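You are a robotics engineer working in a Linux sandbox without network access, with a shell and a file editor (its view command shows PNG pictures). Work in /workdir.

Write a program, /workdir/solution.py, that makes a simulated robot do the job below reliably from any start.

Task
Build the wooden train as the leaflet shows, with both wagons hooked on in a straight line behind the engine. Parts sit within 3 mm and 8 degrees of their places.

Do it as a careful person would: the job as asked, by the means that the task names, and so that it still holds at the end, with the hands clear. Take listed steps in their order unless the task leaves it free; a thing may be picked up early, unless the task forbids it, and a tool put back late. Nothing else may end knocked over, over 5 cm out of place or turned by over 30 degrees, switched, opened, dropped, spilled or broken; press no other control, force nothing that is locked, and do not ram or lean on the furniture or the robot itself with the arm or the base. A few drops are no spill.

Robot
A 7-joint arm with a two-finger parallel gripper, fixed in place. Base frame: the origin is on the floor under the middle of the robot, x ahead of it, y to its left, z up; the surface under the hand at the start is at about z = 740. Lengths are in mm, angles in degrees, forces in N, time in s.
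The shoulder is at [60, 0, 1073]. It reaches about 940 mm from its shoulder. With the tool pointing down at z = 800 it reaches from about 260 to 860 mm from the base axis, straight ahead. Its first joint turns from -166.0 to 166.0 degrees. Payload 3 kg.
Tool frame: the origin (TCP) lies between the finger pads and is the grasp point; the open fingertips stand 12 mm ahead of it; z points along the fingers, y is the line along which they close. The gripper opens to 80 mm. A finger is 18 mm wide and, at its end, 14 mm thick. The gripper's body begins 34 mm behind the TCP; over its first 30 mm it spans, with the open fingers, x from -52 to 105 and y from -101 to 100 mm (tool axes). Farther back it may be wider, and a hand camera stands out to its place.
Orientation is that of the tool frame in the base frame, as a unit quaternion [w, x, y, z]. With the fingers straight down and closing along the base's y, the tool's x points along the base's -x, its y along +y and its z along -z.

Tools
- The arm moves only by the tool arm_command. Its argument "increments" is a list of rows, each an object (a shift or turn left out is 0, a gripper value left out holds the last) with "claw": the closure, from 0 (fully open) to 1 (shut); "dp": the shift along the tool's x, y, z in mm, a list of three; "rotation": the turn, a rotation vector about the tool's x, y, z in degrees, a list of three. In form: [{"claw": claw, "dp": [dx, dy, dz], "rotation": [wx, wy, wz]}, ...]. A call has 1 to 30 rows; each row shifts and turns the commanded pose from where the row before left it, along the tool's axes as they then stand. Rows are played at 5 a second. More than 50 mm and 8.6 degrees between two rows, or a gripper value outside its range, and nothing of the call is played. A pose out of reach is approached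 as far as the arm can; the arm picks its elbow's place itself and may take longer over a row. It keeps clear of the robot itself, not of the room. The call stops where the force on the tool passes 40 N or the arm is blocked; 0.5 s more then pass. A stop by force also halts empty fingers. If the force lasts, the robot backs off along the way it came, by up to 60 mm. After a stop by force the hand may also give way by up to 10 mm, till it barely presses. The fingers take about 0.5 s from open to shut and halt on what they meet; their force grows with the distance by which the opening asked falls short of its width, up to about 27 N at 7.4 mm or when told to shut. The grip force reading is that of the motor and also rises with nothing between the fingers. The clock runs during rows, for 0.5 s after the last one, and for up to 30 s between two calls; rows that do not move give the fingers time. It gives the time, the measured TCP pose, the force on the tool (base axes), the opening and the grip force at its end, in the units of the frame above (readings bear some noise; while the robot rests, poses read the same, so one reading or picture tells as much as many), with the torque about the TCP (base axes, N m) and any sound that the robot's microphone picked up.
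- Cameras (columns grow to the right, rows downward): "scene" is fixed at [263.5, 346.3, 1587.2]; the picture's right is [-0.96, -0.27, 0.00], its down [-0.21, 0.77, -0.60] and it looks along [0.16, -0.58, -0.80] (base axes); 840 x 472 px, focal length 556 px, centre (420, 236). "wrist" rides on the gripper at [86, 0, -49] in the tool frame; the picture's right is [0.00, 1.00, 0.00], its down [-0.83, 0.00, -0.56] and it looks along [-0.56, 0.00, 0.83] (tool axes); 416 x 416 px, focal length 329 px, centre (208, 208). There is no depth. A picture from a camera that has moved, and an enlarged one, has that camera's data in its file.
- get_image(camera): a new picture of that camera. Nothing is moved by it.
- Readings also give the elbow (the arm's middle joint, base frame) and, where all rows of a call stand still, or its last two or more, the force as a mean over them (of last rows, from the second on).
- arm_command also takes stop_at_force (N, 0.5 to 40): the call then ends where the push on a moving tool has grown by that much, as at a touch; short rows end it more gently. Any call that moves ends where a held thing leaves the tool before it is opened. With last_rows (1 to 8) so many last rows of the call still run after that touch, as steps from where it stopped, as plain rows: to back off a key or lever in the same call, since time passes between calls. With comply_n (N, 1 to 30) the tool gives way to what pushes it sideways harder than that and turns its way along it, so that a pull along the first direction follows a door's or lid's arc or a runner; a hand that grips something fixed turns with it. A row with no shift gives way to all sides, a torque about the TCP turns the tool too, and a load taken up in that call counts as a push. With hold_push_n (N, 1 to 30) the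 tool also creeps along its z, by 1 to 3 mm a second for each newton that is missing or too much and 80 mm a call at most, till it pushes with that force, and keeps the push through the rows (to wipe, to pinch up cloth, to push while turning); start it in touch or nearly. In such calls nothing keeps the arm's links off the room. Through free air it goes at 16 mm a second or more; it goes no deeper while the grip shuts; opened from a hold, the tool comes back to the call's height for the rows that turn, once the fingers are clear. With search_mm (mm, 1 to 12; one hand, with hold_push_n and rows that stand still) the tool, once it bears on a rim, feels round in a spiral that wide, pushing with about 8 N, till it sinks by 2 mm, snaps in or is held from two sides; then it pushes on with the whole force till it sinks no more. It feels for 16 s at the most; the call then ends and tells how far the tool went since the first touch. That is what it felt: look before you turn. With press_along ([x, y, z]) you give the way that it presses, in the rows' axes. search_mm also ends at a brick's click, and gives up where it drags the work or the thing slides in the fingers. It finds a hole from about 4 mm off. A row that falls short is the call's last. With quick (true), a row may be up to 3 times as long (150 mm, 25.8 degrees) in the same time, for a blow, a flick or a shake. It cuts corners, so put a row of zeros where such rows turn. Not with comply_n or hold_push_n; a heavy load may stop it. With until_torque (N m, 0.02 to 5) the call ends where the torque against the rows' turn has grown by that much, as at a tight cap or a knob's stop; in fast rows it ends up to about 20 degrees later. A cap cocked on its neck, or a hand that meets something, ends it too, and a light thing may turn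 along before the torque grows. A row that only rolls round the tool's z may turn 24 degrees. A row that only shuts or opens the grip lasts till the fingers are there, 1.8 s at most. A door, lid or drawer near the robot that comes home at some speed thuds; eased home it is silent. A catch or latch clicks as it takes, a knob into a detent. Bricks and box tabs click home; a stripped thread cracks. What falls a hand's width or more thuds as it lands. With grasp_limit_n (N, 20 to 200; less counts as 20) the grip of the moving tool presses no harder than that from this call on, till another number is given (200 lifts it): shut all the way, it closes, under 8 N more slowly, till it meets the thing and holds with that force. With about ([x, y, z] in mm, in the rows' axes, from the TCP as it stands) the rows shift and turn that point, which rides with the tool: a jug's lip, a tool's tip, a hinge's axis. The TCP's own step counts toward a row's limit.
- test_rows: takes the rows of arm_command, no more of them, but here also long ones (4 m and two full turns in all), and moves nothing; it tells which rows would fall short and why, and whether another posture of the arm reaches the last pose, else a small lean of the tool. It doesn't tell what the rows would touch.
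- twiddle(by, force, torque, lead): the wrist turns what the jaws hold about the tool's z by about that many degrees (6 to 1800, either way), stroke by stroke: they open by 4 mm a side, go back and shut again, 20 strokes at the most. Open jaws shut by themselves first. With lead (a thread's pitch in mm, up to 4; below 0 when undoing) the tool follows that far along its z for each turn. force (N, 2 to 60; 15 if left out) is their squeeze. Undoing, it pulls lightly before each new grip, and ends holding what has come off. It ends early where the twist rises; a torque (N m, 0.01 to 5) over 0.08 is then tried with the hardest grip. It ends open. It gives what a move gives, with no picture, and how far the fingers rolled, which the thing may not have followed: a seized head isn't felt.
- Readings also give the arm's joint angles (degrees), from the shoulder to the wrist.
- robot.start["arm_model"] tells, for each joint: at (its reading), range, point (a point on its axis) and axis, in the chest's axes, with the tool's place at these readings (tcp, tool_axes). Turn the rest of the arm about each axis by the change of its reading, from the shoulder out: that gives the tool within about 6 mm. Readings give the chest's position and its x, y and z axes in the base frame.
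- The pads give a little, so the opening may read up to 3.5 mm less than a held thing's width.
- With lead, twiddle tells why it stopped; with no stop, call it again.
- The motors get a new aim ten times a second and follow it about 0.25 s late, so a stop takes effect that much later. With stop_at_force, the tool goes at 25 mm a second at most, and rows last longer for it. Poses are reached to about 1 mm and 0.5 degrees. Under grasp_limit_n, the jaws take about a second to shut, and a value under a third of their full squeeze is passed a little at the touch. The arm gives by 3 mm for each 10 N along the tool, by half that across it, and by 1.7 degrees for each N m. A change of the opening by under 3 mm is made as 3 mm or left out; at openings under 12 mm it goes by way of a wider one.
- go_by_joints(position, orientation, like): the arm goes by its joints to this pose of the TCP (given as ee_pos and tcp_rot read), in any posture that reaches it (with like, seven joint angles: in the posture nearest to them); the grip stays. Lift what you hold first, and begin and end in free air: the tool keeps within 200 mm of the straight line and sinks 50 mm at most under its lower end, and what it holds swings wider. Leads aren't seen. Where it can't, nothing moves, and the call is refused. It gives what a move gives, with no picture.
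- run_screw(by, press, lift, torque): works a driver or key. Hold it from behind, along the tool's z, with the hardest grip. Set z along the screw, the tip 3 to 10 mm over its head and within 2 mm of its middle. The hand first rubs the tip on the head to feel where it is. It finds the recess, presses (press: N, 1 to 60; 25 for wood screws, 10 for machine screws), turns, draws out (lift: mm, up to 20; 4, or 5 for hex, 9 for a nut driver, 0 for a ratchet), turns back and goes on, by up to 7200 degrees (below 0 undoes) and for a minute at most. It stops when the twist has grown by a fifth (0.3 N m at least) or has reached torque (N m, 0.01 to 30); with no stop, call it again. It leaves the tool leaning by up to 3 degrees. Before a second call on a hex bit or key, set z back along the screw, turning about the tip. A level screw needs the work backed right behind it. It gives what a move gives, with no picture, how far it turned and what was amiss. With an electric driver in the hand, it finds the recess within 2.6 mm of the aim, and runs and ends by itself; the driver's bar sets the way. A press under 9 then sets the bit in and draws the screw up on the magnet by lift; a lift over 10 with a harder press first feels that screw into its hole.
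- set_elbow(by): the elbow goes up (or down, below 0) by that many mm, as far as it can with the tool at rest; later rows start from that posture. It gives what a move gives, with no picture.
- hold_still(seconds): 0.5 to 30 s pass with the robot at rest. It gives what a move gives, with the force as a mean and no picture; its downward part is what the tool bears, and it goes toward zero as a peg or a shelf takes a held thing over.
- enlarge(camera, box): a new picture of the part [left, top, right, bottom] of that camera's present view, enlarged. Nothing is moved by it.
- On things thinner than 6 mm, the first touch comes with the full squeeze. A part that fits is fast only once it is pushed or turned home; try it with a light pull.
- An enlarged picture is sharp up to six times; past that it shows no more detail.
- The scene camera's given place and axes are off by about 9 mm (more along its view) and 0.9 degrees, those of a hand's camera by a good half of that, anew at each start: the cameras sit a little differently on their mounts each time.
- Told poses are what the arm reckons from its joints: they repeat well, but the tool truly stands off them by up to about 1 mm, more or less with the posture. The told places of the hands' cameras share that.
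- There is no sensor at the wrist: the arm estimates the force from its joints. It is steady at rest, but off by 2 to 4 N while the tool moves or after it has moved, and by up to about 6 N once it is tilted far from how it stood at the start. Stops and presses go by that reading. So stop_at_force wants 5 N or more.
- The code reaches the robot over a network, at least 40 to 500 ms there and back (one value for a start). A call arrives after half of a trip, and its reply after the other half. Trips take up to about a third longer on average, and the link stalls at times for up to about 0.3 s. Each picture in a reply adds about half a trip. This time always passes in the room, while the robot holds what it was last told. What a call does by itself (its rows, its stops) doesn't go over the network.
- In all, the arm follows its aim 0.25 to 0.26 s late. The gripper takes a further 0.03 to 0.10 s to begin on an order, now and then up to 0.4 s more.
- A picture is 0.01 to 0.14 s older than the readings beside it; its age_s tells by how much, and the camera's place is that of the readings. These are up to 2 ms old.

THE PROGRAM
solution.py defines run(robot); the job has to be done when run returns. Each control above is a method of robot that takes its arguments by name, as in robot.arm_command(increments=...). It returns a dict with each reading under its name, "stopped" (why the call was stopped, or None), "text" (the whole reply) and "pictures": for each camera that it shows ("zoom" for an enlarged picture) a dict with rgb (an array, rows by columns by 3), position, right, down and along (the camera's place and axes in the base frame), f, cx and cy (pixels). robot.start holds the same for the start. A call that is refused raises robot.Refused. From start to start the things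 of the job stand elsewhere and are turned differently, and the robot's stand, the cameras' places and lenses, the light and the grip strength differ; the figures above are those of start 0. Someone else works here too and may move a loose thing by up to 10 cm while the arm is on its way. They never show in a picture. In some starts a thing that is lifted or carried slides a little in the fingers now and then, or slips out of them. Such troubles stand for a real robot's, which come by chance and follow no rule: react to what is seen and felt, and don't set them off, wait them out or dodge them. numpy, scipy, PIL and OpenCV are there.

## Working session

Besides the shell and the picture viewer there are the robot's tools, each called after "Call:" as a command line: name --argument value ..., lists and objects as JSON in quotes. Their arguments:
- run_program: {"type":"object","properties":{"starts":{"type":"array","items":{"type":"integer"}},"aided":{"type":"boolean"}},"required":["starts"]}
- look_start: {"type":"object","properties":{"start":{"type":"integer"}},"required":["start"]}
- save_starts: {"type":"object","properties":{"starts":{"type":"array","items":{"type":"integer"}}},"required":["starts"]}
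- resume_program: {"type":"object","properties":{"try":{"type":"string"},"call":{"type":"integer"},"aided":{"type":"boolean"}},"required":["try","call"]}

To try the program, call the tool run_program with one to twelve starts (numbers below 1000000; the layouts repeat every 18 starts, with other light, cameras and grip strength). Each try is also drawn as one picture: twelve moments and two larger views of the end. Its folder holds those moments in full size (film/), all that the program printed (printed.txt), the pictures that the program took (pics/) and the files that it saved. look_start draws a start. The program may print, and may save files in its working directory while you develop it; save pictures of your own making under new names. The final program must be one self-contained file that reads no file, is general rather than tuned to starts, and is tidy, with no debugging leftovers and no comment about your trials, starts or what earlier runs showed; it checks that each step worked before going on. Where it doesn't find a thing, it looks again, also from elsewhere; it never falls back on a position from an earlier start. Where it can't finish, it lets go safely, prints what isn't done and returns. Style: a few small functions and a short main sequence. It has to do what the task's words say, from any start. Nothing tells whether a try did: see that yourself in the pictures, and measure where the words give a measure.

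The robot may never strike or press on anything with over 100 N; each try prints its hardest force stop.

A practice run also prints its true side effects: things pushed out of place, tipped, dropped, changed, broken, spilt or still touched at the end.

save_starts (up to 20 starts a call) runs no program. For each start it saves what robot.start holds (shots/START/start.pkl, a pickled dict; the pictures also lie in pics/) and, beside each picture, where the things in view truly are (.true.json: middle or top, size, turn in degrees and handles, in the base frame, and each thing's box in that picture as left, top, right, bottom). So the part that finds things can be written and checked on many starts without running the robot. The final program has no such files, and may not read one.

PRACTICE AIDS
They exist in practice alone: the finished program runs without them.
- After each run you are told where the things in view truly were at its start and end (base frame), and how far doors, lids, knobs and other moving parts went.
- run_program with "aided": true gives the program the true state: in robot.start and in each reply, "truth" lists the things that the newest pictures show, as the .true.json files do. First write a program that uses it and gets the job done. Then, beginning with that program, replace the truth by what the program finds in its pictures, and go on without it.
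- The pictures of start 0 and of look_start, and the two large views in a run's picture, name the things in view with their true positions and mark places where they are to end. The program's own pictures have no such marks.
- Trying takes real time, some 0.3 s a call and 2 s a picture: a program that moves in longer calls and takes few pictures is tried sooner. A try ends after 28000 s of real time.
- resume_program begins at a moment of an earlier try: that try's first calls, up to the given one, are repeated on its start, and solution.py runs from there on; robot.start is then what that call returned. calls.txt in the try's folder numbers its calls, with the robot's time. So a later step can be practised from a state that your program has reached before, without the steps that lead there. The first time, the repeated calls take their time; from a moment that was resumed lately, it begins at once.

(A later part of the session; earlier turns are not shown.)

```bash
cd /workdir && cat src/60_eyes.py src/70_job.py; cat dev/tail.py
```

```text
# ---------------------------------------------------------------- keeping track of things

class Hand:
    """The arm with its camera and what it holds, moving among the things of a layout."""

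    def __init__(self, robot):
        self.arm, self.layout = Arm(robot), Layout()
        self.sample = robot.start['pictures']['wrist']
        self.mount = inv(self.arm.tool) @ View(self.sample).told
        self.correction, self.tint = np.eye(4), None
        self.held, self.anchor, self.unsure = None, None, False
        overview = View(robot.start['pictures']['scene'])
        self.middle = polar(overview.ground(overview.centre))[0]

    @property
    def hold(self):
        """The held thing's pose in the tool frame."""
        return inv(self.held.grasp.tool)

    def view(self, picture, width):
        view = View(picture, self.correction, tint=self.tint)
        view.tool = view.told @ inv(self.mount)
        view.cover = [(hand_shape(round(width)), view.tool)]
        if self.held:
            self.measure_hold(view)
            view.cover.append(self.held.body)
        return view

    def look(self):
        return self.view(self.arm.picture(), self.arm.width)

    def take(self, thing, grasp):
        """Shut the fingers on a thing."""
        self.arm.jaws(0)
        width = self.arm.width
        if not 4 < width < grasp.width + 6:
            self.arm.jaws(grasp.opening)
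            raise Trouble(f'the fingers missed the {thing.name}')
        self.held, self.anchor, self.unsure = thing, inv(self.arm.tool) @ thing.pose, False
        self.anchor[1, 3] = inv(grasp.tool)[1, 3]
        thing.grasp = Grasp(inv(self.anchor), grasp.width if width > grasp.width - 5 else width)
        thing.perched = False

    @property
    def dropped(self):
        return self.held and self.arm.width < 0.6 * self.held.grasp.width

    def measure_hold(self, view):
        """Measure how the held thing sits in the fingers: as it was taken, unless it has slid."""
        held, blockers = self.held, self.layout.bodies()
        if self.dropped:
            raise Trouble(f'the {held.name} has left the fingers')
        held.pose = view.tool @ self.hold
        shown, bare = (visible_edges(*held.body, view, bodies)[1] for bodies in (blockers, []))
        if shown < 0.6 * bare:
            return
        axes = spin(z=heading(spin(z=-90) @ view.tool @ spin(z=90)))

        def attempt(x, z, turn, spread):
            start = shift(*axes[:3, :3] @ (x, 0, z)) @ view.tool @ spin(y=turn) @ self.anchor
            T, support, _ = fit(held.shape, start, [view], blockers, spread, axes,
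                                (4, 3, 2, 1.5, 1, 0.7, 0.7))
            return support - 0.002 * (abs(x) + abs(z) + abs(turn)), T

        support, T = attempt(0, 0, 0, (0.1, 1, 0.5, 0.3, 0.3, 1))
        if support < 0.7 or max(differ(view.tool @ self.anchor, T)) > 2:
            slid, there = max((attempt(*start, (0.3, 1, 3, 0.5, 4, 1)) for start in
                               product((0, 6, -6), (0, -6, -12), (0, 10, -10))), key=lambda a: a[0])
            if slid > 0.5 and (slid > support + 0.08 or max(differ(view.tool @ self.anchor, T)) > 2):
                support, T, self.anchor = slid, there, inv(view.tool) @ there
        self.unsure = support < 0.5
        if not self.unsure:
            held.pose, held.grasp = T, Grasp(inv(T) @ view.tool, held.grasp.width)

    def let_go(self):
        """Open the fingers; they stay close round a part that may rock, till it has settled."""
        if any(self.held.kind.rocks):
            self.arm.jaws(self.held.grasp.width + 7, rest=8)
        self.arm.jaws(self.held.grasp.opening)
        self.held.grasp = self.held = None

    def boxes(self):
        """The hand and what it holds."""
        boxes = hand_boxes(max(self.arm.width, self.arm.opening))
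        return np.vstack([boxes, bounds(self.held.shape, self.hold)]) if self.held else boxes

    def fits(self, T, least):
        clear = room(cloud(self.layout.bodies()), T, self.boxes(), least).min() >= least
        return clear and np.isfinite(strain(T))

    def check(self, stopped):
        if stopped:
            raise Trouble(f'the arm stopped: {stopped}')

    def travel(self, T):
        way = route(self.arm.aim, T, cloud(self.layout.bodies()), self.boxes())
        self.check(self.arm.follow(way, rest=1))
        if self.arm.adrift or abs(self.arm.reply['joint angles'][2]) > 25:
            self.check(self.arm.jump(T))

    def close_in(self, T):
        """Go to a pose near by: straight if that is free, else across first and then down."""
        start, level = self.arm.aim, raised(T, self.arm.aim[2, 3] - T[2, 3])
        direct = line(start, T, 25)
        free = level[2, 3] < T[2, 3] + 30 or all(self.fits(step, 5) for step in direct[:-2])
        self.check(self.arm.follow(direct if free else line(start, level) + line(level, T, 25), rest=1))

    def rise(self, height):
        """Go straight up till the hand and what it holds are that high above the table."""
        start = self.arm.aim
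        end = aloft(start, start[2, 3] + TABLE + height - lowest(start, self.boxes()))
        if end[2, 3] > start[2, 3] + 5:
            self.check(self.arm.move(end, 20))

    def viewpoint(self, point, distance, roll, lean):
        """The tool pose from which the camera looks at a point, leaning about the fingers' line."""
        T = hand_pose(*polar(point), point[2], roll) @ spin(y=lean)
        return T @ shift(*-apply(self.mount, (0, 0, distance)))

    def sight(self, thing, T):
        """The share of a thing's edges that the camera would see with the tool at T."""
        view = View(self.sample)
        view.pose, view.cover = T @ self.mount @ self.correction, [(hand_shape(round(self.arm.width)), T)]
        view.cover += [(self.held.shape, T @ self.hold)] if self.held else []
        return visible_edges(*thing.body, view, self.layout.bodies(thing))[1]

    def vantage(self, thing, T):
        """A free tool pose not far over T from which a thing shows well."""
        forward, toward = (unit(v * (1, 1, 0)) for v in (-T[:3, 0], thing.pose[:3, 3] - T[:3, 3]))
        offsets = [35 * forward, 0 * forward, 70 * forward] + [d * toward for d in (60, 110, 160)]
        stands = [raised(shift(*offset) @ T, rise) for rise in (65, 110) for offset in offsets]
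        merits = [min(self.sight(thing, stand), 0.6) - differ(stand, T)[0] / 1500 - 0.002 * i
                  if self.fits(stand, 15) else -9 for i, stand in enumerate(stands)]
        return stands[np.argmax(merits)]

    def look_at(self, point, count, stands):
        """Views of a point from the first few of the stands (roll, lean, distance) that are free."""
        views = []
        for roll, lean, distance in stands:
            T = self.viewpoint(point, distance, roll, lean)
            if len(views) < count and lowest(T, self.boxes()) > TABLE + 100 and self.fits(T, 25):
                with suppress(NoWay):
                    self.travel(T)
                    views.append(self.look())
        return views

    def locate(self, thing, views):
        """Measure where a thing is, near to where it was."""
        blockers = self.layout.bodies(thing)
        if thing.perched:
            score, T = presence(thing, thing.pose, views, blockers, (1, 1, 0.5, 1, 1, 1))
        else:
            score, T = standing(thing, views, blockers)
        if score is not None and score < 0.52:
            self.layout.lose(thing)
            raise Trouble(f'the {thing.name} is not where it was')
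        thing.pose = T

    def watch(self, view):
        """See that no loose thing has come to stand near the hand."""
        layout = self.layout
        colours = {thing.kind.colour for thing in layout.things if thing.loose}
        for place in strangers(view, colours, layout.bodies()):
            near = norm(place[:2] - view.tool[:2, 3]) < 170 and layout.outside(place[None, :2])[0] < 0
            if near and norm(cloud(layout.fixtures)[:, :2] - place[:2], axis=1).min() > 25:
                raise Trouble('something is in the way')

    def seats(self, carrier):
        """For each part of a vehicle: the part, its seat, and the bodies that may hide it."""
        bodies = self.layout.bodies(carrier) + [(carrier.kind.shape, carrier.pose)]
        return [(part, carrier.pose @ seat,
                 bodies + [(p.shape, carrier.pose @ s) for p, s in carrier.load if p is not part])
                for part, seat in carrier.load]

    def in_order(self, carrier, view):
        """Does the view leave no doubt about those parts of a vehicle that it shows?"""
        scores = [at_home(part, seat, [view], others) for part, seat, others in self.seats(carrier)]
        return all(score is None or score > 0.6 for score in scores)

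    def inspect(self, carrier):
        """Measure a vehicle from several sides, and see that its parts sit in their seats."""
        side = heading(carrier.pose) - polar(carrier.pose[:3, 3])[0] + 90
        rolls = sorted(((side + turn + 135) % 360 - 135 for turn in (0, 180, 50, 230, -50, 130)),
                       key=lambda roll: abs(np.sin(np.radians(roll - side))))
        views = self.look_at(apply(carrier.pose, (0, 0, 50)), 3,
                             [(roll, lean, 210) for lean in (0, 25) for roll in rolls])
        self.locate(carrier, views or [self.look()])
        self.layout.unchecked.remove(carrier)
        for part, seat, others in self.seats(carrier):
            T = whereabouts(part, seat, views, others)
            if T is not seat:
                self.layout.detach(part, carrier)
                if T is not None:
                    self.layout.found(part, T, perched=True)

    def sweep(self, span):
        """Pictures of the table from high up, in two arcs round the base."""
        side, pictures = (1 if polar(self.arm.aim[:3, 3])[0] < self.middle else -1), []
        for radius, lean, step, way in ((400, -30, 25, side), (620, -14, 15, -side)):
            for azimuth in np.linspace(-span, span, 1 + round(2 * span / step)):
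                T = hand_pose(self.middle + way * azimuth, radius, 1060, 0, lean)
                if self.arm.aim[2, 3] < 1000:
                    self.travel(T)
                else:
                    self.check(self.arm.jump(T))
                pictures.append((self.arm.picture(), self.arm.width))
        if self.tint is None:
            self.tint = commonest_tint([picture for picture, _ in pictures])
        return [self.view(*entry) for entry in pictures]

    def calibrate(self, engine, survey):
        """Look at the engine from all sides to learn where the camera truly sits on the hand."""
        fixtures, views, poses = self.layout.fixtures, [], []
        for stand in ((-80, 0, 200), (-20, 25, 260), (40, 0, 160), (100, -15, 220), (170, 15, 200),
                      (0, -10, 170), (70, 25, 200), (-60, 20, 170), (20, 15, 200), (130, 25, 240)):
            for view in self.look_at(apply(engine.pose, (0, 0, 40)), len(views) < 5, [stand]):
                rough = [T for T in guesses(engine, np.eye(4), view, open_pixels(view, fixtures))
                         if max(differ(T, engine.pose)) < 30]
                fits = [fit(engine.shape, T, [view], [], (5, 5, 3, 1, 1, 4), reaches=(7, 5, 4, 3, 2))
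                        for T in rough + [engine.pose]]
                T, support, _ = max(fits, key=lambda entry: entry[1])
                if support > 0.7:
                    views, poses = views + [view], poses + [T]
        if len(views) < 3:
            raise Trouble('the engine does not show from close by')
        T, correction, miss = reconcile(engine.shape, poses, views)
        if miss > 4:
            raise Trouble('the views of the engine disagree')
        engine.pose, self.correction = calibrate(engine.shape, T, correction, views, fixtures)
        for view in survey:
            view.pose = view.told @ self.correction
        return views

    def spot(self, thing, views, rests, hints=()):
        """Note where a missing thing is, if the views show it."""
        found = find(thing, views, self.layout.bodies(), rests, hints)
        if found and found[0][0] > 0.55:
            self.layout.found(thing, found[0][1])
        return thing not in self.layout.missing

    def close_up(self, thing, place):
        stands = [(roll, lean, 170 + thing.shape.radius + back)
                  for back, lean, roll in product((0, 100), (5, 25, -15), (0, 90, -80, 170))]
        return self.look_at(place, 3, stands) or [self.look()]

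    def search(self, thing, views):
        """Look from close by at the places where the views seem to show a missing thing."""
        rests = thing.kind.rests
        leads = [T for score, T in find(thing, views, self.layout.bodies(), rests) if score > 0.45]
        for _ in range(2):
            if leads:
                place = apply(leads[0], thing.shape.centre)
                if self.spot(thing, self.close_up(thing, place), rests, leads[:1]):
                    return
                leads = [T for T in leads if norm(apply(T, thing.shape.centre) - place) > 40]

    def search_aloft(self, thing, views):
        """Look for a missing round part on top of the other things."""
        blockers = self.layout.bodies()
        places = cloud([t.body for t in self.layout.things if not t.grasp]) + 11 * UP
        peak = colour_peak(thing.kind.colour, places, views, blockers)
        fits = askew(thing, places[norm(places - peak, axis=1) < 40], self.close_up(thing, peak), blockers)
        score, T = max(fits, key=lambda entry: entry[0], default=(0, None))
        if score > 0.6:
            self.layout.found(thing, T, perched=True)

    def survey(self, span):
        """Find the leaflet and the parts."""
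        self.layout = layout = Layout()
        views = self.sweep(span)
        layout.fixtures.append((leaflet(), find_leaflet(leaflet(), views)[0]))
        if not self.spot(layout.missing[0], views, [np.eye(4)]):
            raise Trouble('cannot find the engine')
        views += self.calibrate(layout.things[0], views)
        stand = find_leaflet(leaflet(), views)[0]
        layout.fixtures[-1] = leaflet(5), stand
        for thing in list(layout.missing):
            self.spot(thing, views, [np.eye(4)])
        corners = apply(stand, [(0, -210, 0), (0, 210, 0)])
        layout.area = ConvexHull(np.vstack([cloud([t.body for t in layout.things]), corners])[:, :2])

    def review(self, point):
        """Look round a point, and then farther afield, till every part is accounted for."""
        layout, views = self.layout, []
        for span in (0, 45, 75):
            views += self.sweep(span) if span else self.look_at(point, 3, (
                (0, 15, 340), (70, 20, 340), (-70, 20, 340), (0, 0, 340), (140, 30, 340)))
            for thing in [t for t in layout.things if t is not self.held]:
                blockers = layout.bodies(thing)
                frees = [open_pixels(view, blockers) for view in views]
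                score, shown = likeness(thing.kind.colour, *thing.body, views, frees, blockers)
                if thing.perched or shown > 0.5 and score < 0.55:
                    layout.lose(thing)
            for thing in list(layout.missing):
                self.search(thing, views)
                if span and thing in layout.missing and thing.kind.turn == 0:
                    self.search_aloft(thing, views)
            if not any(thing.kind.grips for thing in layout.missing):
                return
        raise Trouble(f'cannot find: {", ".join(thing.name for thing in layout.missing)}')


# ---------------------------------------------------------------- the job

def approach(hand, mark, place, wary):
    """Bring the tool to place(), which follows the mark as it is measured in each new picture."""
    views = []
    for _ in range(4):
        views.append(hand.look())
        if mark and hand.sight(mark, hand.arm.tool) > 0.25:
            before = mark.pose
            hand.locate(mark, views[:1] + views[1:][-1:])
            if max(differ(before, mark.pose)) > 8:
                raise Trouble(f'the {mark.name} has moved')
        if wary and len(views) == 1:
            hand.watch(views[0])
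        distance, angle = differ(hand.arm.aim, place())
        if distance < 2 and angle < 1.5:
            break
        hand.close_in(place())
    return place()


def descend(arm, above, depth):
    """Go straight down from a pose close by, till a touch; returns the way that was left."""
    arm.follow([above] + line(above, raised(above, -depth), 4), stop_at_force=7)
    return arm.aim[2, 3] - above[2, 3] + depth


def reach(hand, move, wary, beyond=0):
    """Bring the fingers down to a thing, and on by `beyond` or till they touch it."""
    thing, grasp = move.thing, move.grasp
    thing.pose = move.start
    over = bounds(*thing.body)[0, 1, 2] - (thing.pose @ grasp.tool)[2, 3] + 24

    def place():
        return raised(thing.pose @ grasp.tool, over)

    grasp.cost += 10
    hand.arm.jaws(grasp.opening)
    hand.travel(raised(place(), 55))
    if descend(hand.arm, approach(hand, thing, place, wary), over + beyond) > beyond + 2.5:
        raise Trouble(f'the fingers met something on their way down to the {thing.name}')


def pick(hand, move, wary):
    thing = move.thing
    reach(hand, move, wary)
    out = unit(UP + (thing.kind.rest(thing.pose) == 0) * thing.pose[:3, 2])
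    hand.take(thing, move.grasp)
    hand.check(hand.arm.move(shift(*45 * out) @ hand.arm.aim, 20, rest=1))
    hand.look()
    move.grasp.cost -= 10 * (not hand.unsure)


def drag(hand, move, wary):
    """Press lightly on a thing, and slide it to where the fingers get round it."""
    reach(hand, move, wary, 5)
    hand.layout.lose(move.thing)
    hand.check(hand.arm.rub(move.goal[:3, 3] - move.start[:3, 3], 5))


def lower(hand, mark, goal, entry, press, wary):
    """Put the held thing down at goal(), from `entry` above it; True if it got there."""
    above = approach(hand, mark, lambda: raised(goal(), entry + 6) @ inv(hand.hold), wary)
    if mark and (hand.unsure or np.isinf(hand.held.grasp.bother(goal(), cloud(hand.layout.bodies()), LEEWAY))):
        raise Trouble(f'the {hand.held.name} has slid too far in the fingers')
    descend(hand.arm, above, entry + 6 + press)
    hand.look()
    return hand.held.pose[2, 3] - goal()[2, 3] < 2.5


def release(hand, rise):
    hand.let_go()
    hand.check(hand.arm.move(raised(hand.arm.aim, rise), 25, rest=1))


def park(hand, goal, wary):
    thing = hand.held
    hand.travel(raised(goal, 60) @ inv(hand.hold))
    if not (lower(hand, None, lambda: goal, 14, 3, wary) or hand.unsure):
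        raise Trouble(f'the {thing.name} met something on its way down to the table')
    release(hand, 80)
    hand.locate(thing, [hand.look()])


def mount(hand, goal, wary):
    layout, thing, step = hand.layout, hand.held, hand.layout.todo[0]
    _, name, place, entry = STEPS[step]
    carrier = layout.named(name)[0]
    seat = inv(carrier.pose) @ goal
    press = 0.5 if thing.kind.turn < 360 and abs(place[0]) > 50 else 4
    hand.travel(hand.vantage(carrier, raised(goal, entry + 6) @ inv(hand.hold)))
    for attempt in range(3):
        if lower(hand, carrier, lambda: carrier.pose @ seat, entry, press, wary and not attempt):
            break
        gap = hand.held.pose[2, 3] - goal[2, 3]
        hand.check(hand.arm.move(raised(hand.arm.aim, entry + 25 - gap), 10, rest=1))
    else:
        raise Trouble(f'the {thing.name} does not go into its seat')
    layout.attach(step, thing, carrier)
    release(hand, entry + 55)
    view = hand.look()
    hand.locate(thing if thing.kind.turn == 360 else carrier, [view])
    if not any(thing.kind.rocks) and hand.in_order(carrier, view):
        layout.unchecked.remove(carrier)


def advance(hand, wary):
    """Put the next part on the train, or move one that is in the way."""
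    layout = hand.layout
    if hand.held:
        move, final = layout.parking(hand.held), False
        if not move.thing:
            raise Trouble(f'no place to put the {hand.held.name} down')
    else:
        move, final = layout.next_move()
        if not move.grasp.width:
            return drag(hand, move, wary)
        pick(hand, move, wary)
    (mount if final else park)(hand, move.goal, wary)
    if not layout.todo:
        layout.doubt(*[thing for thing in layout.things if thing.load])


def recover(hand):
    """Get clear after a trouble, and see where things are now."""
    layout, place, held = hand.layout, np.r_[hand.arm.tool[:2, 3], TABLE], hand.held
    hand.rise(110)
    if hand.dropped:
        hand.let_go()
        seat = layout.seat(layout.todo[0])
        held.perched = (held.name == STEPS[layout.todo[0]][0] and held.kind.turn < 360
                        and norm(seat[:2, 3] - place[:2]) < 60)
        layout.lose(held)
    if not hand.held:
        hand.arm.jaws(80)
    hand.review(place)


def give_up(hand):
    """Put down what is held, and say what is not done."""
    for _ in range(3):
        try:
            if hand.held:
                recover(hand) if hand.dropped else advance(hand, False)
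        except Trouble:
            hand.rise(110)
    print('Not done:', ', '.join(STEPS[step][0] for step in hand.layout.todo) or 'the last check')


def run(robot):
    hand, setbacks, troubled, wary = Hand(robot), 0, False, True
    for _ in range(200):
        layout = hand.layout
        try:
            if layout.area is None:
                hand.survey(45 + 15 * min(setbacks, 2))
            elif troubled or any(thing.kind.grips for thing in layout.missing):
                recover(hand)
            elif layout.unchecked and not hand.held:
                hand.inspect(layout.unchecked[0])
            elif layout.todo:
                advance(hand, wary)
                wary = True
            else:
                break
            troubled = False
        except Trouble:
            setbacks, troubled, wary = setbacks + 1, True, False
            if setbacks > 12:
                break
    if troubled or hand.layout.todo:
        give_up(hand)
    hand.rise(150)


# ======== dev tail
import pickle as _pk, time as _tm, traceback as _tb, sys as _sys
_LOG=open('log.txt','w'); _H=[None]; _N=[0]; _CALLS=[0]; _STORE=[]
def _log(*a):
    h=_H[0]; _LOG.write(f"[{_CALLS[0]} t{h.arm.reply['t'] if h else 0:.0f}] "+' '.join(str(x) for x in a)+'\n'); _LOG.flush()
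def _f(T,d=1): return np.round(twist(T),d).tolist()
def _wrap(owner,name,after=None,before=None):
    g=globals(); old=getattr(owner,name) if owner else g[name]
    def new(*a,**k):
        c=before(*a,**k) if before else None
        r=old(*a,**k)
        if after: after(r,c,*a,**k)
        return r
    setattr(owner,name,new) if owner else g.__setitem__(name,new)
class _Rob:
    def __init__(s,r): s.r=r; s.start=r.start; s.Refused=r.Refused; s.truth=None
    def __getattr__(s,n):
        f=getattr(s.r,n)
        def g(**k):
            _CALLS[0]+=1; r=f(**k)
            if 'truth' in r: s.truth=r['truth']
            if r.get('stopped') and 'as was asked' not in r['stopped']: _log('STOPPED',n,r['stopped'],r.get('force'),r.get('grip_width'))
            for l in r['text'].split('\n'):
                if 'sound' in l or 'heard' in l: _log('SOUND',l)
            return r
        return g
_fits=[]; _ovs=[]
_wrap(None,'fit',lambda r,c,*a,**k:_fits.append(r))
_wrap(None,'overlap',lambda r,c,*a,**k:_ovs.append(r[0]))
_wrap(None,'find',lambda r,c,t,vs,*a,**k:_log('  find',t.name,len(vs),[(round(float(s),2),*np.round(T[:3,3]).astype(int).tolist(),round(heading(T)),t.kind.rest(T)) for s,T in r[:3]]))
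_wrap(Layout,'lose',lambda r,c,l,t:_log('  LOST',t.name))
def _looked(v,c,h,*a):
    _N[0]+=1
    _STORE.append(dict(n=_N[0],call=_CALLS[0],rgb=cv2.imencode('.png',np.asarray(a[0]['rgb']))[1],cam={k:x for k,x in a[0].items() if k!='rgb'},width=a[1],done=len(h.layout.placed),
        things=[(t.name,t.pose,[(p.name,s) for p,s in t.load]) for t in h.layout.things],held=h.held and h.held.name,hold=h.hold if h.held else None,missing=[t.name for t in h.layout.missing],D=h.correction,tint=h.tint,mount=h.mount,fix=[T for _,T in h.layout.fixtures],truth=h.arm.robot.truth))
_wrap(Hand,'view',None,lambda h,*a:_looked(None,None,h,*a))
_wrap(Hand,'view',lambda v,c,h,*a:setattr(v,'n',_N[0]))
_wrap(Hand,'measure_hold',lambda r,c,h,v:_log(f'  hold v{_N[0]}',_f(inv(h.anchor)@h.hold),'SLID '+str(_f(inv(c)@h.anchor)) if c is not h.anchor else '',f'sup {max(f[1] for f in _fits):.2f}/{_fits[0][1]:.2f} n {len(_fits)} sh {_fits[0][2]:.2f} w {h.arm.width}' if _fits else 'hidden'),lambda h,v:(_fits.clear(),h.anchor)[1])
_wrap(Hand,'locate',lambda r,c,h,t,vs:_log(f'  locate {t.name} v{[v.n for v in vs]}',_f(inv(c)@t.pose),'sup/ov',sorted({(round(float(f[1]),2),round(float(o),2)) for f,o in zip(_fits,_ovs)},key=lambda x:-sum(x))[:2],f'sh {_fits[0][2]:.2f}' if _fits else ''),lambda h,t,vs:(_fits.clear(),_ovs.clear(),t.pose)[2])
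_wrap(Hand,'calibrate',lambda r,c,h,*a:_log('calibrated',len(r),_f(h.correction,2)))
_wrap(Hand,'survey',lambda r,c,h,*a:_log('surveyed',[(t.name,*np.round(t.pose[:2,3]).astype(int).tolist()) for t in h.layout.things]))
_wrap(Layout,'next_move',lambda r,c,l:_log('MOVE',l.todo[0],r[0].thing.name,'seat' if r[1] else 'PARK' if r[0].grasp.width else 'DRAG',f'cost {r[0].cost:.0f}','grip',np.round(r[0].grasp.tool[:3,3]).tolist(),r[0].grasp.width,'from',hand_terms(r[0].start@r[0].grasp.tool).round().tolist(),'to',hand_terms(r[0].goal@r[0].grasp.tool).round().tolist()))
_wrap(Arm,'move',lambda r,c,arm,T,*a,**k:_log('  move',_f(inv(c)@T),'err',_f(inv(T)@arm.tool),'F',arm.reply['force'],k.get('stop_at_force','')),lambda arm,*a,**k:arm.aim)
_wrap(None,'descend',lambda r,c,arm,T,d:_log('  descend',round(d,1),f'TOUCH {r:.1f}' if r>0.01 else '','fix',_f(inv(c)@T),'err',_f(inv(raised(T,-d))@arm.tool),'F',arm.reply['force']),lambda arm,*a:arm.aim)
_wrap(None,'lower',lambda r,c,h,m,g,*a:_log('  lowered',r,h.held.name,_f(inv(g())@h.held.pose)))
_prs=[]
_wrap(None,'at_home',lambda r,c,p,*a:r is not None and _prs.append(f'{p.name[:6]} {r:.2f}'))
_wrap(None,'whereabouts',lambda r,c,p,seat,*a:r is seat or (_TR.append(f'{p.name} {"gone" if r is None else "perched"}'),_log('ASTRAY',p.name,r is not None and _f(inv(seat)@r))))
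_wrap(Hand,'in_order',lambda r,c,h,t,v:_log('  load',v.n,', '.join(_prs)),lambda *a:_prs.clear())
_wrap(Hand,'inspect',lambda r,c,h,t:_log('  inspected',_N[0],', '.join(_prs)),lambda *a:_prs.clear())
_wrap(None,'reconcile',lambda r,c,*a:_log('  reconcile',round(r[2],2)))
_wrap(None,'strangers',lambda r,c,*a:r and _log('  strangers',np.round(r).tolist()))
_wrap(Hand,'inspect',lambda r,c,h,t:h.layout.todo or h.layout.unchecked or _log('FINAL',[_f(inv(a.pose@shift(154))@b.pose) for a,b in zip(*[[h.layout.named(n)[0] for n in ns] for ns in (('engine','goods wagon'),('goods wagon','milk wagon'))])]))
_wrap(Layout,'parking',lambda r,c,l,t,*a:r.thing and _log('  parking',r.thing.name,round(r.cost),_f(r.goal)))
_wrap(Hand,'close_in',lambda r,c,h,T:_log('  close',_f(inv(c)@T),'err',_f(inv(T)@h.arm.tool)),lambda h,T:h.arm.aim)
_wrap(Arm,'jaws',lambda r,c,arm,o,**k:_log('  jaws',o,arm.width,arm.reply['grip_force']))
_wrap(Hand,'travel',lambda r,c,h,T:_log('  travel',hand_terms(T).round().tolist(),'err',_f(inv(T)@h.arm.tool),'j',h.arm.reply['joint angles']))
_wrap(Hand,'__init__',lambda r,c,h,*a:_H.__setitem__(0,h))
_TR=[]
_wrap(Trouble,'__init__',lambda r,c,e,*a:(_TR.append(f'{len(_H[0].layout.placed)}:'+a[0][:50]),_log('TROUBLE',*a,f'v{_N[0]}',[round(float(f[1]),2) for f in _fits[-2:]],np.round(_ovs[-2:],2).tolist())))
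_run=run
def run(robot):
    t=_tm.time(); c=_tm.process_time()
    try: _run(_Rob(robot))
    except Exception: _log(_tb.format_exc()); print('CRASH',_tb.format_exc()[-300:])
    _log('END',len(_H[0].layout.placed),f'real {_tm.time()-t:.0f} cpu {_tm.process_time()-c:.0f}'); print('done',len(_H[0].layout.placed),f'real {_tm.time()-t:.0f} cpu {_tm.process_time()-c:.0f}',_TR[:8])
    _pk.dump(_STORE,open('views.pkl','wb'))
```

```bash
cd /workdir && cat dev/l.sh dev/build.sh; ls runs 2>/dev/null | tail -5; ls | head -30; cat dev/exp_tail.py
```

```text
#!/bin/sh
# l.sh RUN [from [to]] : condensed log
awk -v a=${2:-0} -v b=${3:-99999} '{n=substr($1,2)+0; if (n>=a && n<=b || substr($1,1,1)!="[") print}' /workdir/runs/$1/log.txt | sed 's/\.0\([],]\)/\1/g; s/-0\([],]\)/0/g; s/, /,/g; s/np.float64//g; s/  */ /g' | cut -c1-${W:-170}
#!/bin/sh
# dev/build.sh [final]
cd /workdir
if [ "$1" = final ]; then cat src/*.py > solution.py; else cat src/*.py dev/tail.py > solution.py; fi
python3 -m py_compile solution.py
057_start9
058_start1
058_start16
058_start8
058_start9
__pycache__
dev
pics
runs
shots
solution.py
src
start0

# ======== experiment
_rng=np.random.default_rng(int(_tm.time()*1000)%10**9); _RES=[]; _T0=_tm.time(); _MODE=[None]; PART='dome'; IDX=4
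def _truth(hand,name):
    n={'dome':'yellow steam dome','chimney':'black chimney'}[name]
    return next((t for t in hand.arm.robot.truth if t['name']==n),None)
def _ok(hand,name):
    x=_truth(hand,name); return bool(x and abs(x['centre'][2]-{'dome':813,'chimney':818}[name])<2.5 and x['tilt']<12)
def _st(hand,name):
    x=_truth(hand,name); return x and (x['centre'],x['tilt'])
_pick=pick
def pick(hand,move,wary):
    t=move.thing; _MODE[0]=None; L=hand.layout
    if t.name==PART and L.todo[0]==IDX and t.kind.rest(t.pose)==0 and norm(move.goal[:3,3]-L.seat(IDX)[:3,3])<1 and (not t.perched or getattr(t,'again',0)):
        m=_MODE[0]=_rng.choice(MODES); z,tilt=int(m.split('_')[1]),int(m.split('_')[2])
        sign=np.sign((move.goal[:3,0]@L.seat(IDX)[:3,0]))
        move=move._replace(grasp=Grasp(pose((0,0,z),(0,180+sign*tilt,0)),22))
    _pick(hand,move,wary)
_mount=mount
def mount(hand,goal,wary):
    layout,thing,step=hand.layout,hand.held,hand.layout.todo[0]; arm=hand.arm; mode=_MODE[0]
    if mode is None: return _mount(hand,goal,wary)
    carrier=layout.named('engine')[0]; home=shift(*STEPS[step][2]); turn=inv(carrier.pose@home)@goal
    G=lambda:carrier.pose@home@turn
    hand.travel(hand.vantage(carrier,raised(goal,20)@inv(hand.hold)))
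    above=approach(hand,carrier,lambda:G()@shift(z=20)@inv(hand.hold),False)
    if mode.startswith('hover'): arm.follow([above]+line(above,raised(above,-17),4)+line(raised(above,-17),raised(above,-19.7),0.6),rest=1)
    else: descend(arm,above,24)
    hand.look(); off=twist(inv(carrier.pose@home)@thing.pose@inv(turn)); w=arm.width; c0=_ok(hand,'chimney')
    if off[2]>2.5: arm.move(raised(arm.aim,40),10,rest=1); raise Trouble('not in')
    if mode.startswith('firm'): arm.move(raised(arm.aim,-7),1.5,rest=2); _log('  firm',arm.reply['force']); arm.move(raised(arm.aim,7),1.5,rest=1)
    before=carrier.pose; layout.attach(step,thing,carrier)
    arm.jaws(29,rest=8); arm.picture(); caged=_st(hand,'dome'); ok1=_ok(hand,'dome')
    arm.jaws(35); thing.grasp=hand.held=None; arm.move(raised(arm.aim,69),25,rest=1)
    view=hand.look(); ok=_ok(hand,PART) and _ok(hand,'chimney')
    _log('EXP',mode,'off',off[:5].round(1).tolist(),'chimney',c0,caged[1] if ok else (ok1,caged,_st(hand,'dome'),_st(hand,'chimney')),'OK' if ok else 'POP')
    _RES.append((mode,ok))
    if not ok: return
    hand.locate(carrier,[view]); rolled=twist(inv(before)@carrier.pose)[0]
    if abs(rolled)>2.5: _log('EXP rolled',round(rolled,1)); _RES[-1]=(mode,0.5)
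    layout.unchecked.remove(carrier)
_locate=Hand.locate
def _loc(h,thing,views):
    if getattr(thing,'again',0) and thing.perched:
        if _ok(h,thing.name): return
        thing.again=False; _log('EXP late pop?',_truth(h,thing.name))
    _locate(h,thing,views)
Hand.locate=_loc
_take=Hand.take
def _tk(h,thing,grasp):
    again=getattr(thing,'again',0) and thing.perched; thing.again=False
    try: _take(h,thing,grasp)
    except Trouble: _log('EXP miss at closing',again); raise
Hand.take=_tk
def _run(robot):
    hand,setbacks,troubled=Hand(robot),0,False
    while setbacks<6 and _tm.time()-_T0<LIMIT:
        layout=hand.layout; n=len(_RES)
        try:
            if layout.area is None: hand.survey(45)
            elif troubled or any(t.kind.grips for t in layout.missing): recover(hand)
            elif layout.unchecked and not hand.held: hand.inspect(layout.unchecked[0])
            elif layout.todo[0]>IDX:
                t=layout.placed[IDX]; T=layout.named('engine')[0].pose@shift(*STEPS[IDX][2])
                if not (_ok(hand,PART) and _ok(hand,'chimney')): _log('EXP FALSE SEAT',_st(hand,PART),_st(hand,'chimney')); print('FALSE SEAT'); break
                layout.detach(t,layout.named('engine')[0]); layout.found(t,T,True); t.again=True
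            else: advance(hand,False)
            troubled=False
        except Trouble as e:
            setbacks,troubled=setbacks+1+2*('cannot find' in str(e)),True
        if len(_RES)>n: setbacks=0
    print(PART,{str(m):f'{sum(not r[1] for r in _RES if r[0]==m)}+{sum(r[1]==0.5 for r in _RES if r[0]==m)}/{sum(r[0]==m for r in _RES)}' for m in set(MODES)})
```

```bash
cd /workdir && for s in 1 8 9 16; do echo "== $s"; grep -n "not in" runs/058_start$s/log.txt | head -3; done; n=$(grep -n "TROUBLE not in" runs/058_start8/log.txt runs/058_start9/log.txt runs/058_start1/log.txt runs/058_start16/log.txt | head -1); echo $n; f=$(echo $n | cut -d: -f1); l=$(echo $n | cut -d: -f2); sed -n "$((l-22)),$((l+2))p" $f | sed 's/\.0\([],]\)/\1/g; s/, /,/g; s/np.float64//g; s/  */ /g' | cut -c1-190
```

```text
== 1
188:[205 t360] TROUBLE not in v84 [] [0.38, 0.53]
469:[482 t850] TROUBLE not in v184 [] [0.41, 0.52]
== 8
205:[197 t352] TROUBLE not in v77 [] [0.43, 0.5]
== 9
267:[256 t444] TROUBLE not in v98 [0.92] [0.49, 0.5]
== 16
runs/058_start8/log.txt:205:[197 t352] TROUBLE not in v77 [] [0.43, 0.5]
[178 t326] locate engine v[70] [0.3,0.3,0.1,0.1,-0,0.1] sup/ov [(0.59,0.92),(0.34,0.81)] sh 0.75
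[178 t326] MOVE 4 dome seat cost 70 grip [0,0,26] 22 from [-14,465,822,102,-0,-0] to [-14,465,822,102,0,0]
[179 t328] jaws 35 35.0 0.0
[181 t330] travel [-14,465,909,102,-3,12] err [0.1,0.3,0.3,0.1,0.1,0.2] j [-11.6,3.2,-4.9,141.2,18.5,40.1,-118.7]
[183 t333] close [11.4,-0.2,53.8,-0,0,-0] err [-0.7,-0.1,-0.2,0.1,0.1,0.2]
[185 t336] descend 26.0 fix [0,0,0,-0,0,0] err [0.1,-0,-0.6,0.1,0.1,0.2] F [-0.7,0.6,3.1]
[186 t336] SOUND heard: thud
[186 t337] jaws 0 20.7 26.8
[187 t338] move [-9.3,0.1,-44,-0,0,-0] err [0.1,0.2,-0,0.1,0.1,0.2] F [-2.5,-0.8,1.4] 
[188 t338] hold v73 [0,-0,0,0,0,-0] SLID [2.4,0.8,-0.8,0.7,3.1,-0.4] sup 0.69/0.47 n 28 sh 0.78 w 20.7
[189 t341] travel [-15,466,914,103,-2,15] err [-0.6,-0.3,-0.5,0.1,-0,-0] j [-17.8,2.8,-0.2,140.5,22.6,42.2,-123.6]
[190 t341] hold v74 [-0,-0,0,-0,-0,0] SLID [0.6,0.3,0.8,0.9,-2.8,0.1] sup 0.87/0.68 n 28 sh 0.77 w 20.7
[190 t341] locate engine v[74] [-2.7,-0.1,-0.4,0.1,-0,0.6] sup/ov [(0.62,0.88),(0.6,0.88)] sh 0.69
[191 t343] close [13.6,1.6,64.6,0.8,2.8,-0.8] err [0,-0,0,0.1,-0,-0.1]
[192 t343] hold v75 [0,0,0,-0,0,-0] SLID [4,0.1,-1.4,0.5,-4.3,0.6] sup 0.88/0.70 n 28 sh 0.66 w 20.7
[192 t343] locate engine v[74,75] [0.8,-0.5,0.2,-0.3,-0.3,-0.3] sup/ov [(0.71,0.92),(0.2,0.76)] sh 0.70
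[193 t346] close [1.1,0.1,-2.3,0.3,4.6,0.7] err [0.9,0.8,0.7,0.2,0,-0.1]
[194 t346] hold v76 [-0,-0,0,0.2,-0,0] sup 0.82/0.82 n 1 sh 0.68 w 20.7
[194 t346] locate engine v[74,76] [0.1,0.2,0,0.1,0.1,0.1] sup/ov [(0.72,0.91),(0.24,0.81)] sh 0.71
[195 t349] descend 24 TOUCH 15.4 fix [0.2,0.1,-0,0.2,-0.1,-0.1] err [-0.9,-0.6,-15.6,-0,0.1,0] F [-1.8,-0.1,1]
[196 t349] hold v77 [-0,-0,0,0.2,-0,0] hidden
[197 t352] move [-5.4,-1.6,-39.6,0,-0,-0] err [1,0.2,0.1,-0,0.1,0] F [-1.8,0.4,0.3] 
[197 t352] TROUBLE not in v77 [] [0.43,0.5]
[198 t353] move [-0.7,-0.2,-5,0,-0,-0] err [1,0.4,0.2,-0,0.1,0] F [-1.6,0.7,0.2] 
[200 t359] travel [-14,424,992,-0,-15,0] err [0.1,-0.8,0.2,0.1,0.1,-0.3] j [-19.8,-6.8,5.2,136.6,0.6,65.4,-0.8]
```

```bash
cd /workdir && c(){ sed -n "$2p" runs/$1/log.txt | sed 's/\.0\([],]\)/\1/g; s/, /,/g; s/np.float64//g; s/  */ /g' | cut -c1-170; echo; }; c 058_start1 172,188; c 058_start1 455,469; c 058_start9 253,267
```

```text
[193 t344] descend 26.0 fix [-0.2,0.3,0.7,-0.2,-0,-0.8] err [1,0.5,-0.6,-0.1,-0.1,0.1] F [-0.4,-1.2,0.4]
[194 t345] jaws 0 20.7 28.2
[195 t347] move [-9.4,0,-44,0,-0,0] err [0.8,0.7,0.1,-0.1,-0.1,0.1] F [-0.5,-1.4,1.4] 
[196 t347] hold v80 [0.1,-0.2,0.3,0,-0.1,0] sup 0.99/0.99 n 1 sh 0.78 w 20.7
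[197 t351] travel [-14,516,913,113,-5,11] err [0.4,0.4,0.2,-0.1,-0.1,-0] j [-27,10.9,10.9,129.5,12.1,46.2,-124.4]
[198 t351] hold v81 [0.1,-0.3,0.3,0,-0,-0] sup 0.99/0.99 n 1 sh 0.78 w 20.7
[198 t351] locate engine v[81] [-0,-0.4,-0.9,-0.2,0,-0.2] sup/ov [(0.61,0.93),(0.4,0.84)] sh 0.73
[199 t353] close [13.8,-0.3,64.4,-0.2,-0,0.2] err [0.7,-0.1,0.1,0,-0,-0.3]
[200 t353] hold v82 [0,0,-0,0,0,0] SLID [3.2,-0.3,-1.2,-0,-1,-0.1] sup 0.91/0.63 n 28 sh 0.61 w 20.7
[200 t353] locate engine v[81,82] [0.2,0.1,0.5,0.1,-0,0.2] sup/ov [(0.57,0.91),(0.22,0.76)] sh 0.73
[201 t355] close [2.2,0,-2.5,0,1,-0.2] err [0.9,-0.3,-0.2,0.1,-0.1,0.1]
[202 t355] hold v83 [0,-0,-0,-0,0,0] sup 0.95/0.95 n 1 sh 0.63 w 20.7
[202 t355] locate engine v[81,83] [-0,0.1,-0.1,0,-0.1,-0] sup/ov [(0.58,0.91),(0.31,0.75)] sh 0.73
[203 t357] descend 24 TOUCH 17.1 fix [-0.1,-0,0.1,0,0,0] err [-2.7,-0.2,-17,0.1,-0.1,0] F [-1.3,-1,1.4]
[204 t357] hold v84 [0,-0,-0,-0,0,0] hidden
[205 t360] move [-7.7,0.4,-39.3,-0,-0,0] err [0.3,0,-0,0.1,-0.1,0] F [-0.1,-0.4,1.5] 
[205 t360] TROUBLE not in v84 [] [0.38,0.53]

[472 t839] move [-9.3,-0.1,-44,0,0,-0] err [0.1,0.2,-0.3,0.2,-0,-0.3] F [-1.2,0.5,-0.1] 
[473 t839] hold v180 [0,0.2,0.2,0.2,-0.1,0.1] sup 0.82/0.82 n 1 sh 0.78 w 20.9
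[474 t841] travel [-13,513,912,112,-4,11] err [0.2,0.3,-0.5,0.2,0.1,-0.1] j [-16.4,9.9,1.1,130.8,15.3,45,-126.3]
[475 t841] hold v181 [-0,0.3,0.3,0.3,-0,0.1] sup 0.80/0.80 n 1 sh 0.77 w 20.9
[475 t841] locate engine v[181] [-0.5,-0.6,-0.5,-0.2,0.1,0] sup/ov [(0.65,0.93),(0.4,0.84)] sh 0.72
[476 t843] close [13.3,0.4,64.3,-0.1,-0.1,0] err [0.5,0.3,-0.2,0.1,0.2,-0.1]
[477 t843] hold v182 [-0,0,-0,0,-0,-0] SLID [3.4,0.2,-1,0.6,-2.5,0.4] sup 0.77/0.57 n 28 sh 0.61 w 20.9
[477 t843] locate engine v[181,182] [-0.1,0.3,0.3,0.2,0,0.1] sup/ov [(0.62,0.92),(0.29,0.75)] sh 0.73
[478 t845] close [1.5,0.3,-2.1,0.4,2.5,0.1] err [-0.1,0.3,-0.5,0.1,-0.2,-0.2]
[479 t845] hold v183 [-0,0.1,-0,0.2,0,0] sup 0.80/0.80 n 1 sh 0.67 w 20.9
[479 t845] locate engine v[181,183] [0.1,0,-0,-0,-0,-0.1] sup/ov [(0.63,0.93),(0.32,0.76)] sh 0.73
[480 t848] descend 24 TOUCH 16.9 fix [0,-0.1,-0,0.2,0,0.1] err [-2.6,-0.6,-16.7,-0.1,-0.2,-0.2] F [-0.1,-0.7,0.2]
[481 t848] hold v184 [-0,0.1,-0,0.2,0,0] hidden
[482 t850] move [-6.7,-0.5,-39.4,0,-0,0] err [0.6,0,-0.1,-0.1,-0.2,-0.2] F [-1.2,0.3,0.4] 
[482 t850] TROUBLE not in v184 [] [0.41,0.52]

[244 t426] close [11.5,0.1,53.8,-0,0,0] err [-1.6,0.3,-0.5,-0.1,0.1,0.2]
[246 t430] descend 32.0 fix [0,0,-0,0,0,0] err [-2.1,-0.2,-0.1,-0.1,0.1,0.2] F [-1.3,5.3,2.3]
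[247 t431] jaws 0 21.1 40.0
[248 t433] move [-9.4,-0,-44,0,-0,0] err [-1.8,0.5,-0.1,-0.1,0.1,0.2] F [0,4.9,-1.6] 
[249 t433] hold v95 [-0,0.2,0,-0.2,0,-0] sup 0.87/0.87 n 1 sh 0.61 w 21.1
[250 t435] travel [-2,613,907,70,4,11] err [-1.8,-0.2,-0.6,-0,-0.2,0.1] j [3,22,-6.6,115.3,21.6,41.4,-87.7]
[251 t435] hold v96 [0,0.1,0.2,-0.2,-0,0] sup 0.75/0.75 n 1 sh 0.61 w 21.1
[251 t435] locate engine v[96] [0.1,0.2,-0.2,-0.1,0,-0.4] sup/ov [(0.58,0.92),(0.37,0.91)] sh 0.65
[252 t438] close [13.6,-0.7,63.9,0,0,0.4] err [-2.2,0.3,0.1,-0,-0.2,0.1]
[253 t438] hold v97 [-0,0.3,0,-0.1,0.1,0] sup 0.81/0.81 n 1 sh 0.53 w 21.1
[253 t438] locate engine v[96,97] [-0.5,0.6,-0,0.2,0.2,0.1] sup/ov [(0.59,0.95),(0.28,0.76)] sh 0.65
[254 t440] descend 24 TOUCH 18.0 fix [-0.1,-0.5,-0.2,0.2,-0.3,-0.1] err [-5.6,-0.3,-17.2,-0.2,0.1,0.2] F [-3.6,2.5,2.6]
[255 t440] hold v98 [0,1.2,0.5,0,-0.1,-0] sup 0.92/0.92 n 1 sh 0.39 w 21.1
[256 t444] move [-8.4,0.1,-39.1,0,0,0] err [-1.9,0.6,0.9,-0.2,0.1,0.2] F [-0.8,3.8,0.4] 
[256 t444] TROUBLE not in v98 [0.92] [0.49,0.5]
```

```bash
cd /workdir && cat dev/m.py; cat dev/show.py; K=3 python3 dev/m.py 058_start1:81,82,83,84,82b,182 
```

```text
__name__='x'; exec(open('/workdir/dev/show.py').read())
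ims=[]
for a in sys.argv[1:]:
    run,ns=a.split(':'); S=stored(run)
    for b in ns.split(','):
        n=int(b.rstrip('rcb')); v,B,H,e=rebuild(S,n,after=b[-1]!='b'); k=float(os.environ.get('K',1))
        im=cv2.resize(show_colours(v),None,fx=k,fy=k) if b[-1]=='c' else overlay(v,[] if b[-1]=='r' else B+([H] if H else []),k)
        cv2.putText(im,run[-2:]+':'+b,(4,18),0,0.6,(0,255,255),2); ims.append(im)
montage(ims,min(len(ims),int(os.environ.get('C',4))),'/workdir/dev/a.png')
# show.py RUN n1 n2 ... : overlays of stored views (model as it was at the NEXT stored view)
exec(open('/workdir/dev/load.py').read())
K=catalogue(); LEAF=leaflet()
def stored(run): return pickle.load(open(f'/workdir/runs/{run}/views.pkl','rb'))
def rebuild(S,n,after=True):
    e=S[n-1]; nx=S[min(n,len(S)-1)] if after else e
    v=View(dict(e['cam'],rgb=cv2.imdecode(e['rgb'],-1)),nx['D'],tint=nx['tint']); v.tool=v.told@inv(e['mount']); v.cover=[(hand_shape(round(e['width'])),v.tool)]
    B=[]
    for name,T,load in nx['things']:
        if name==e['held'] and (name!='churn' or norm(T[:3,3]-v.tool[:3,3])<120): continue
        B+=[(K[name].shape,T)]+[(K[p].shape,T@s) for p,s in load]
    H=(K[e['held']].shape,v.tool@(nx['hold'] if nx['held']==e['held'] else e['hold'])) if e['held'] else None
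    return v,B,H,e
if __name__=='__main__' and len(sys.argv)>2:
    S=stored(sys.argv[1]); ims=[]; k=float(os.environ.get('K',1))
    for a in sys.argv[2:]:
        n=int(a.rstrip('rc')); v,B,H,e=rebuild(S,n)
        im=cv2.resize(show_colours(v),None,fx=k,fy=k) if a[-1]=='c' else overlay(v,[] if a[-1]=='r' else B+([H] if H else []),k)
        cv2.putText(im,a,(4,18),0,0.6,(0,255,255),2); ims.append(im)
    montage(ims,min(len(ims),int(os.environ.get('C',4))),'/workdir/dev/a.png')
```

View /workdir/dev/a.png

```text
read_image /workdir/dev/a.png failed: ret.returncode=1, ret.stderr=b'convert: the picture is 4992x2496 pixels; each side may be at most 4096\n'
```

```bash
cd /workdir && K=1.5 C=3 python3 dev/m.py 058_start1:81,82b,82,82r,83,84
```

```text
(no output)
```

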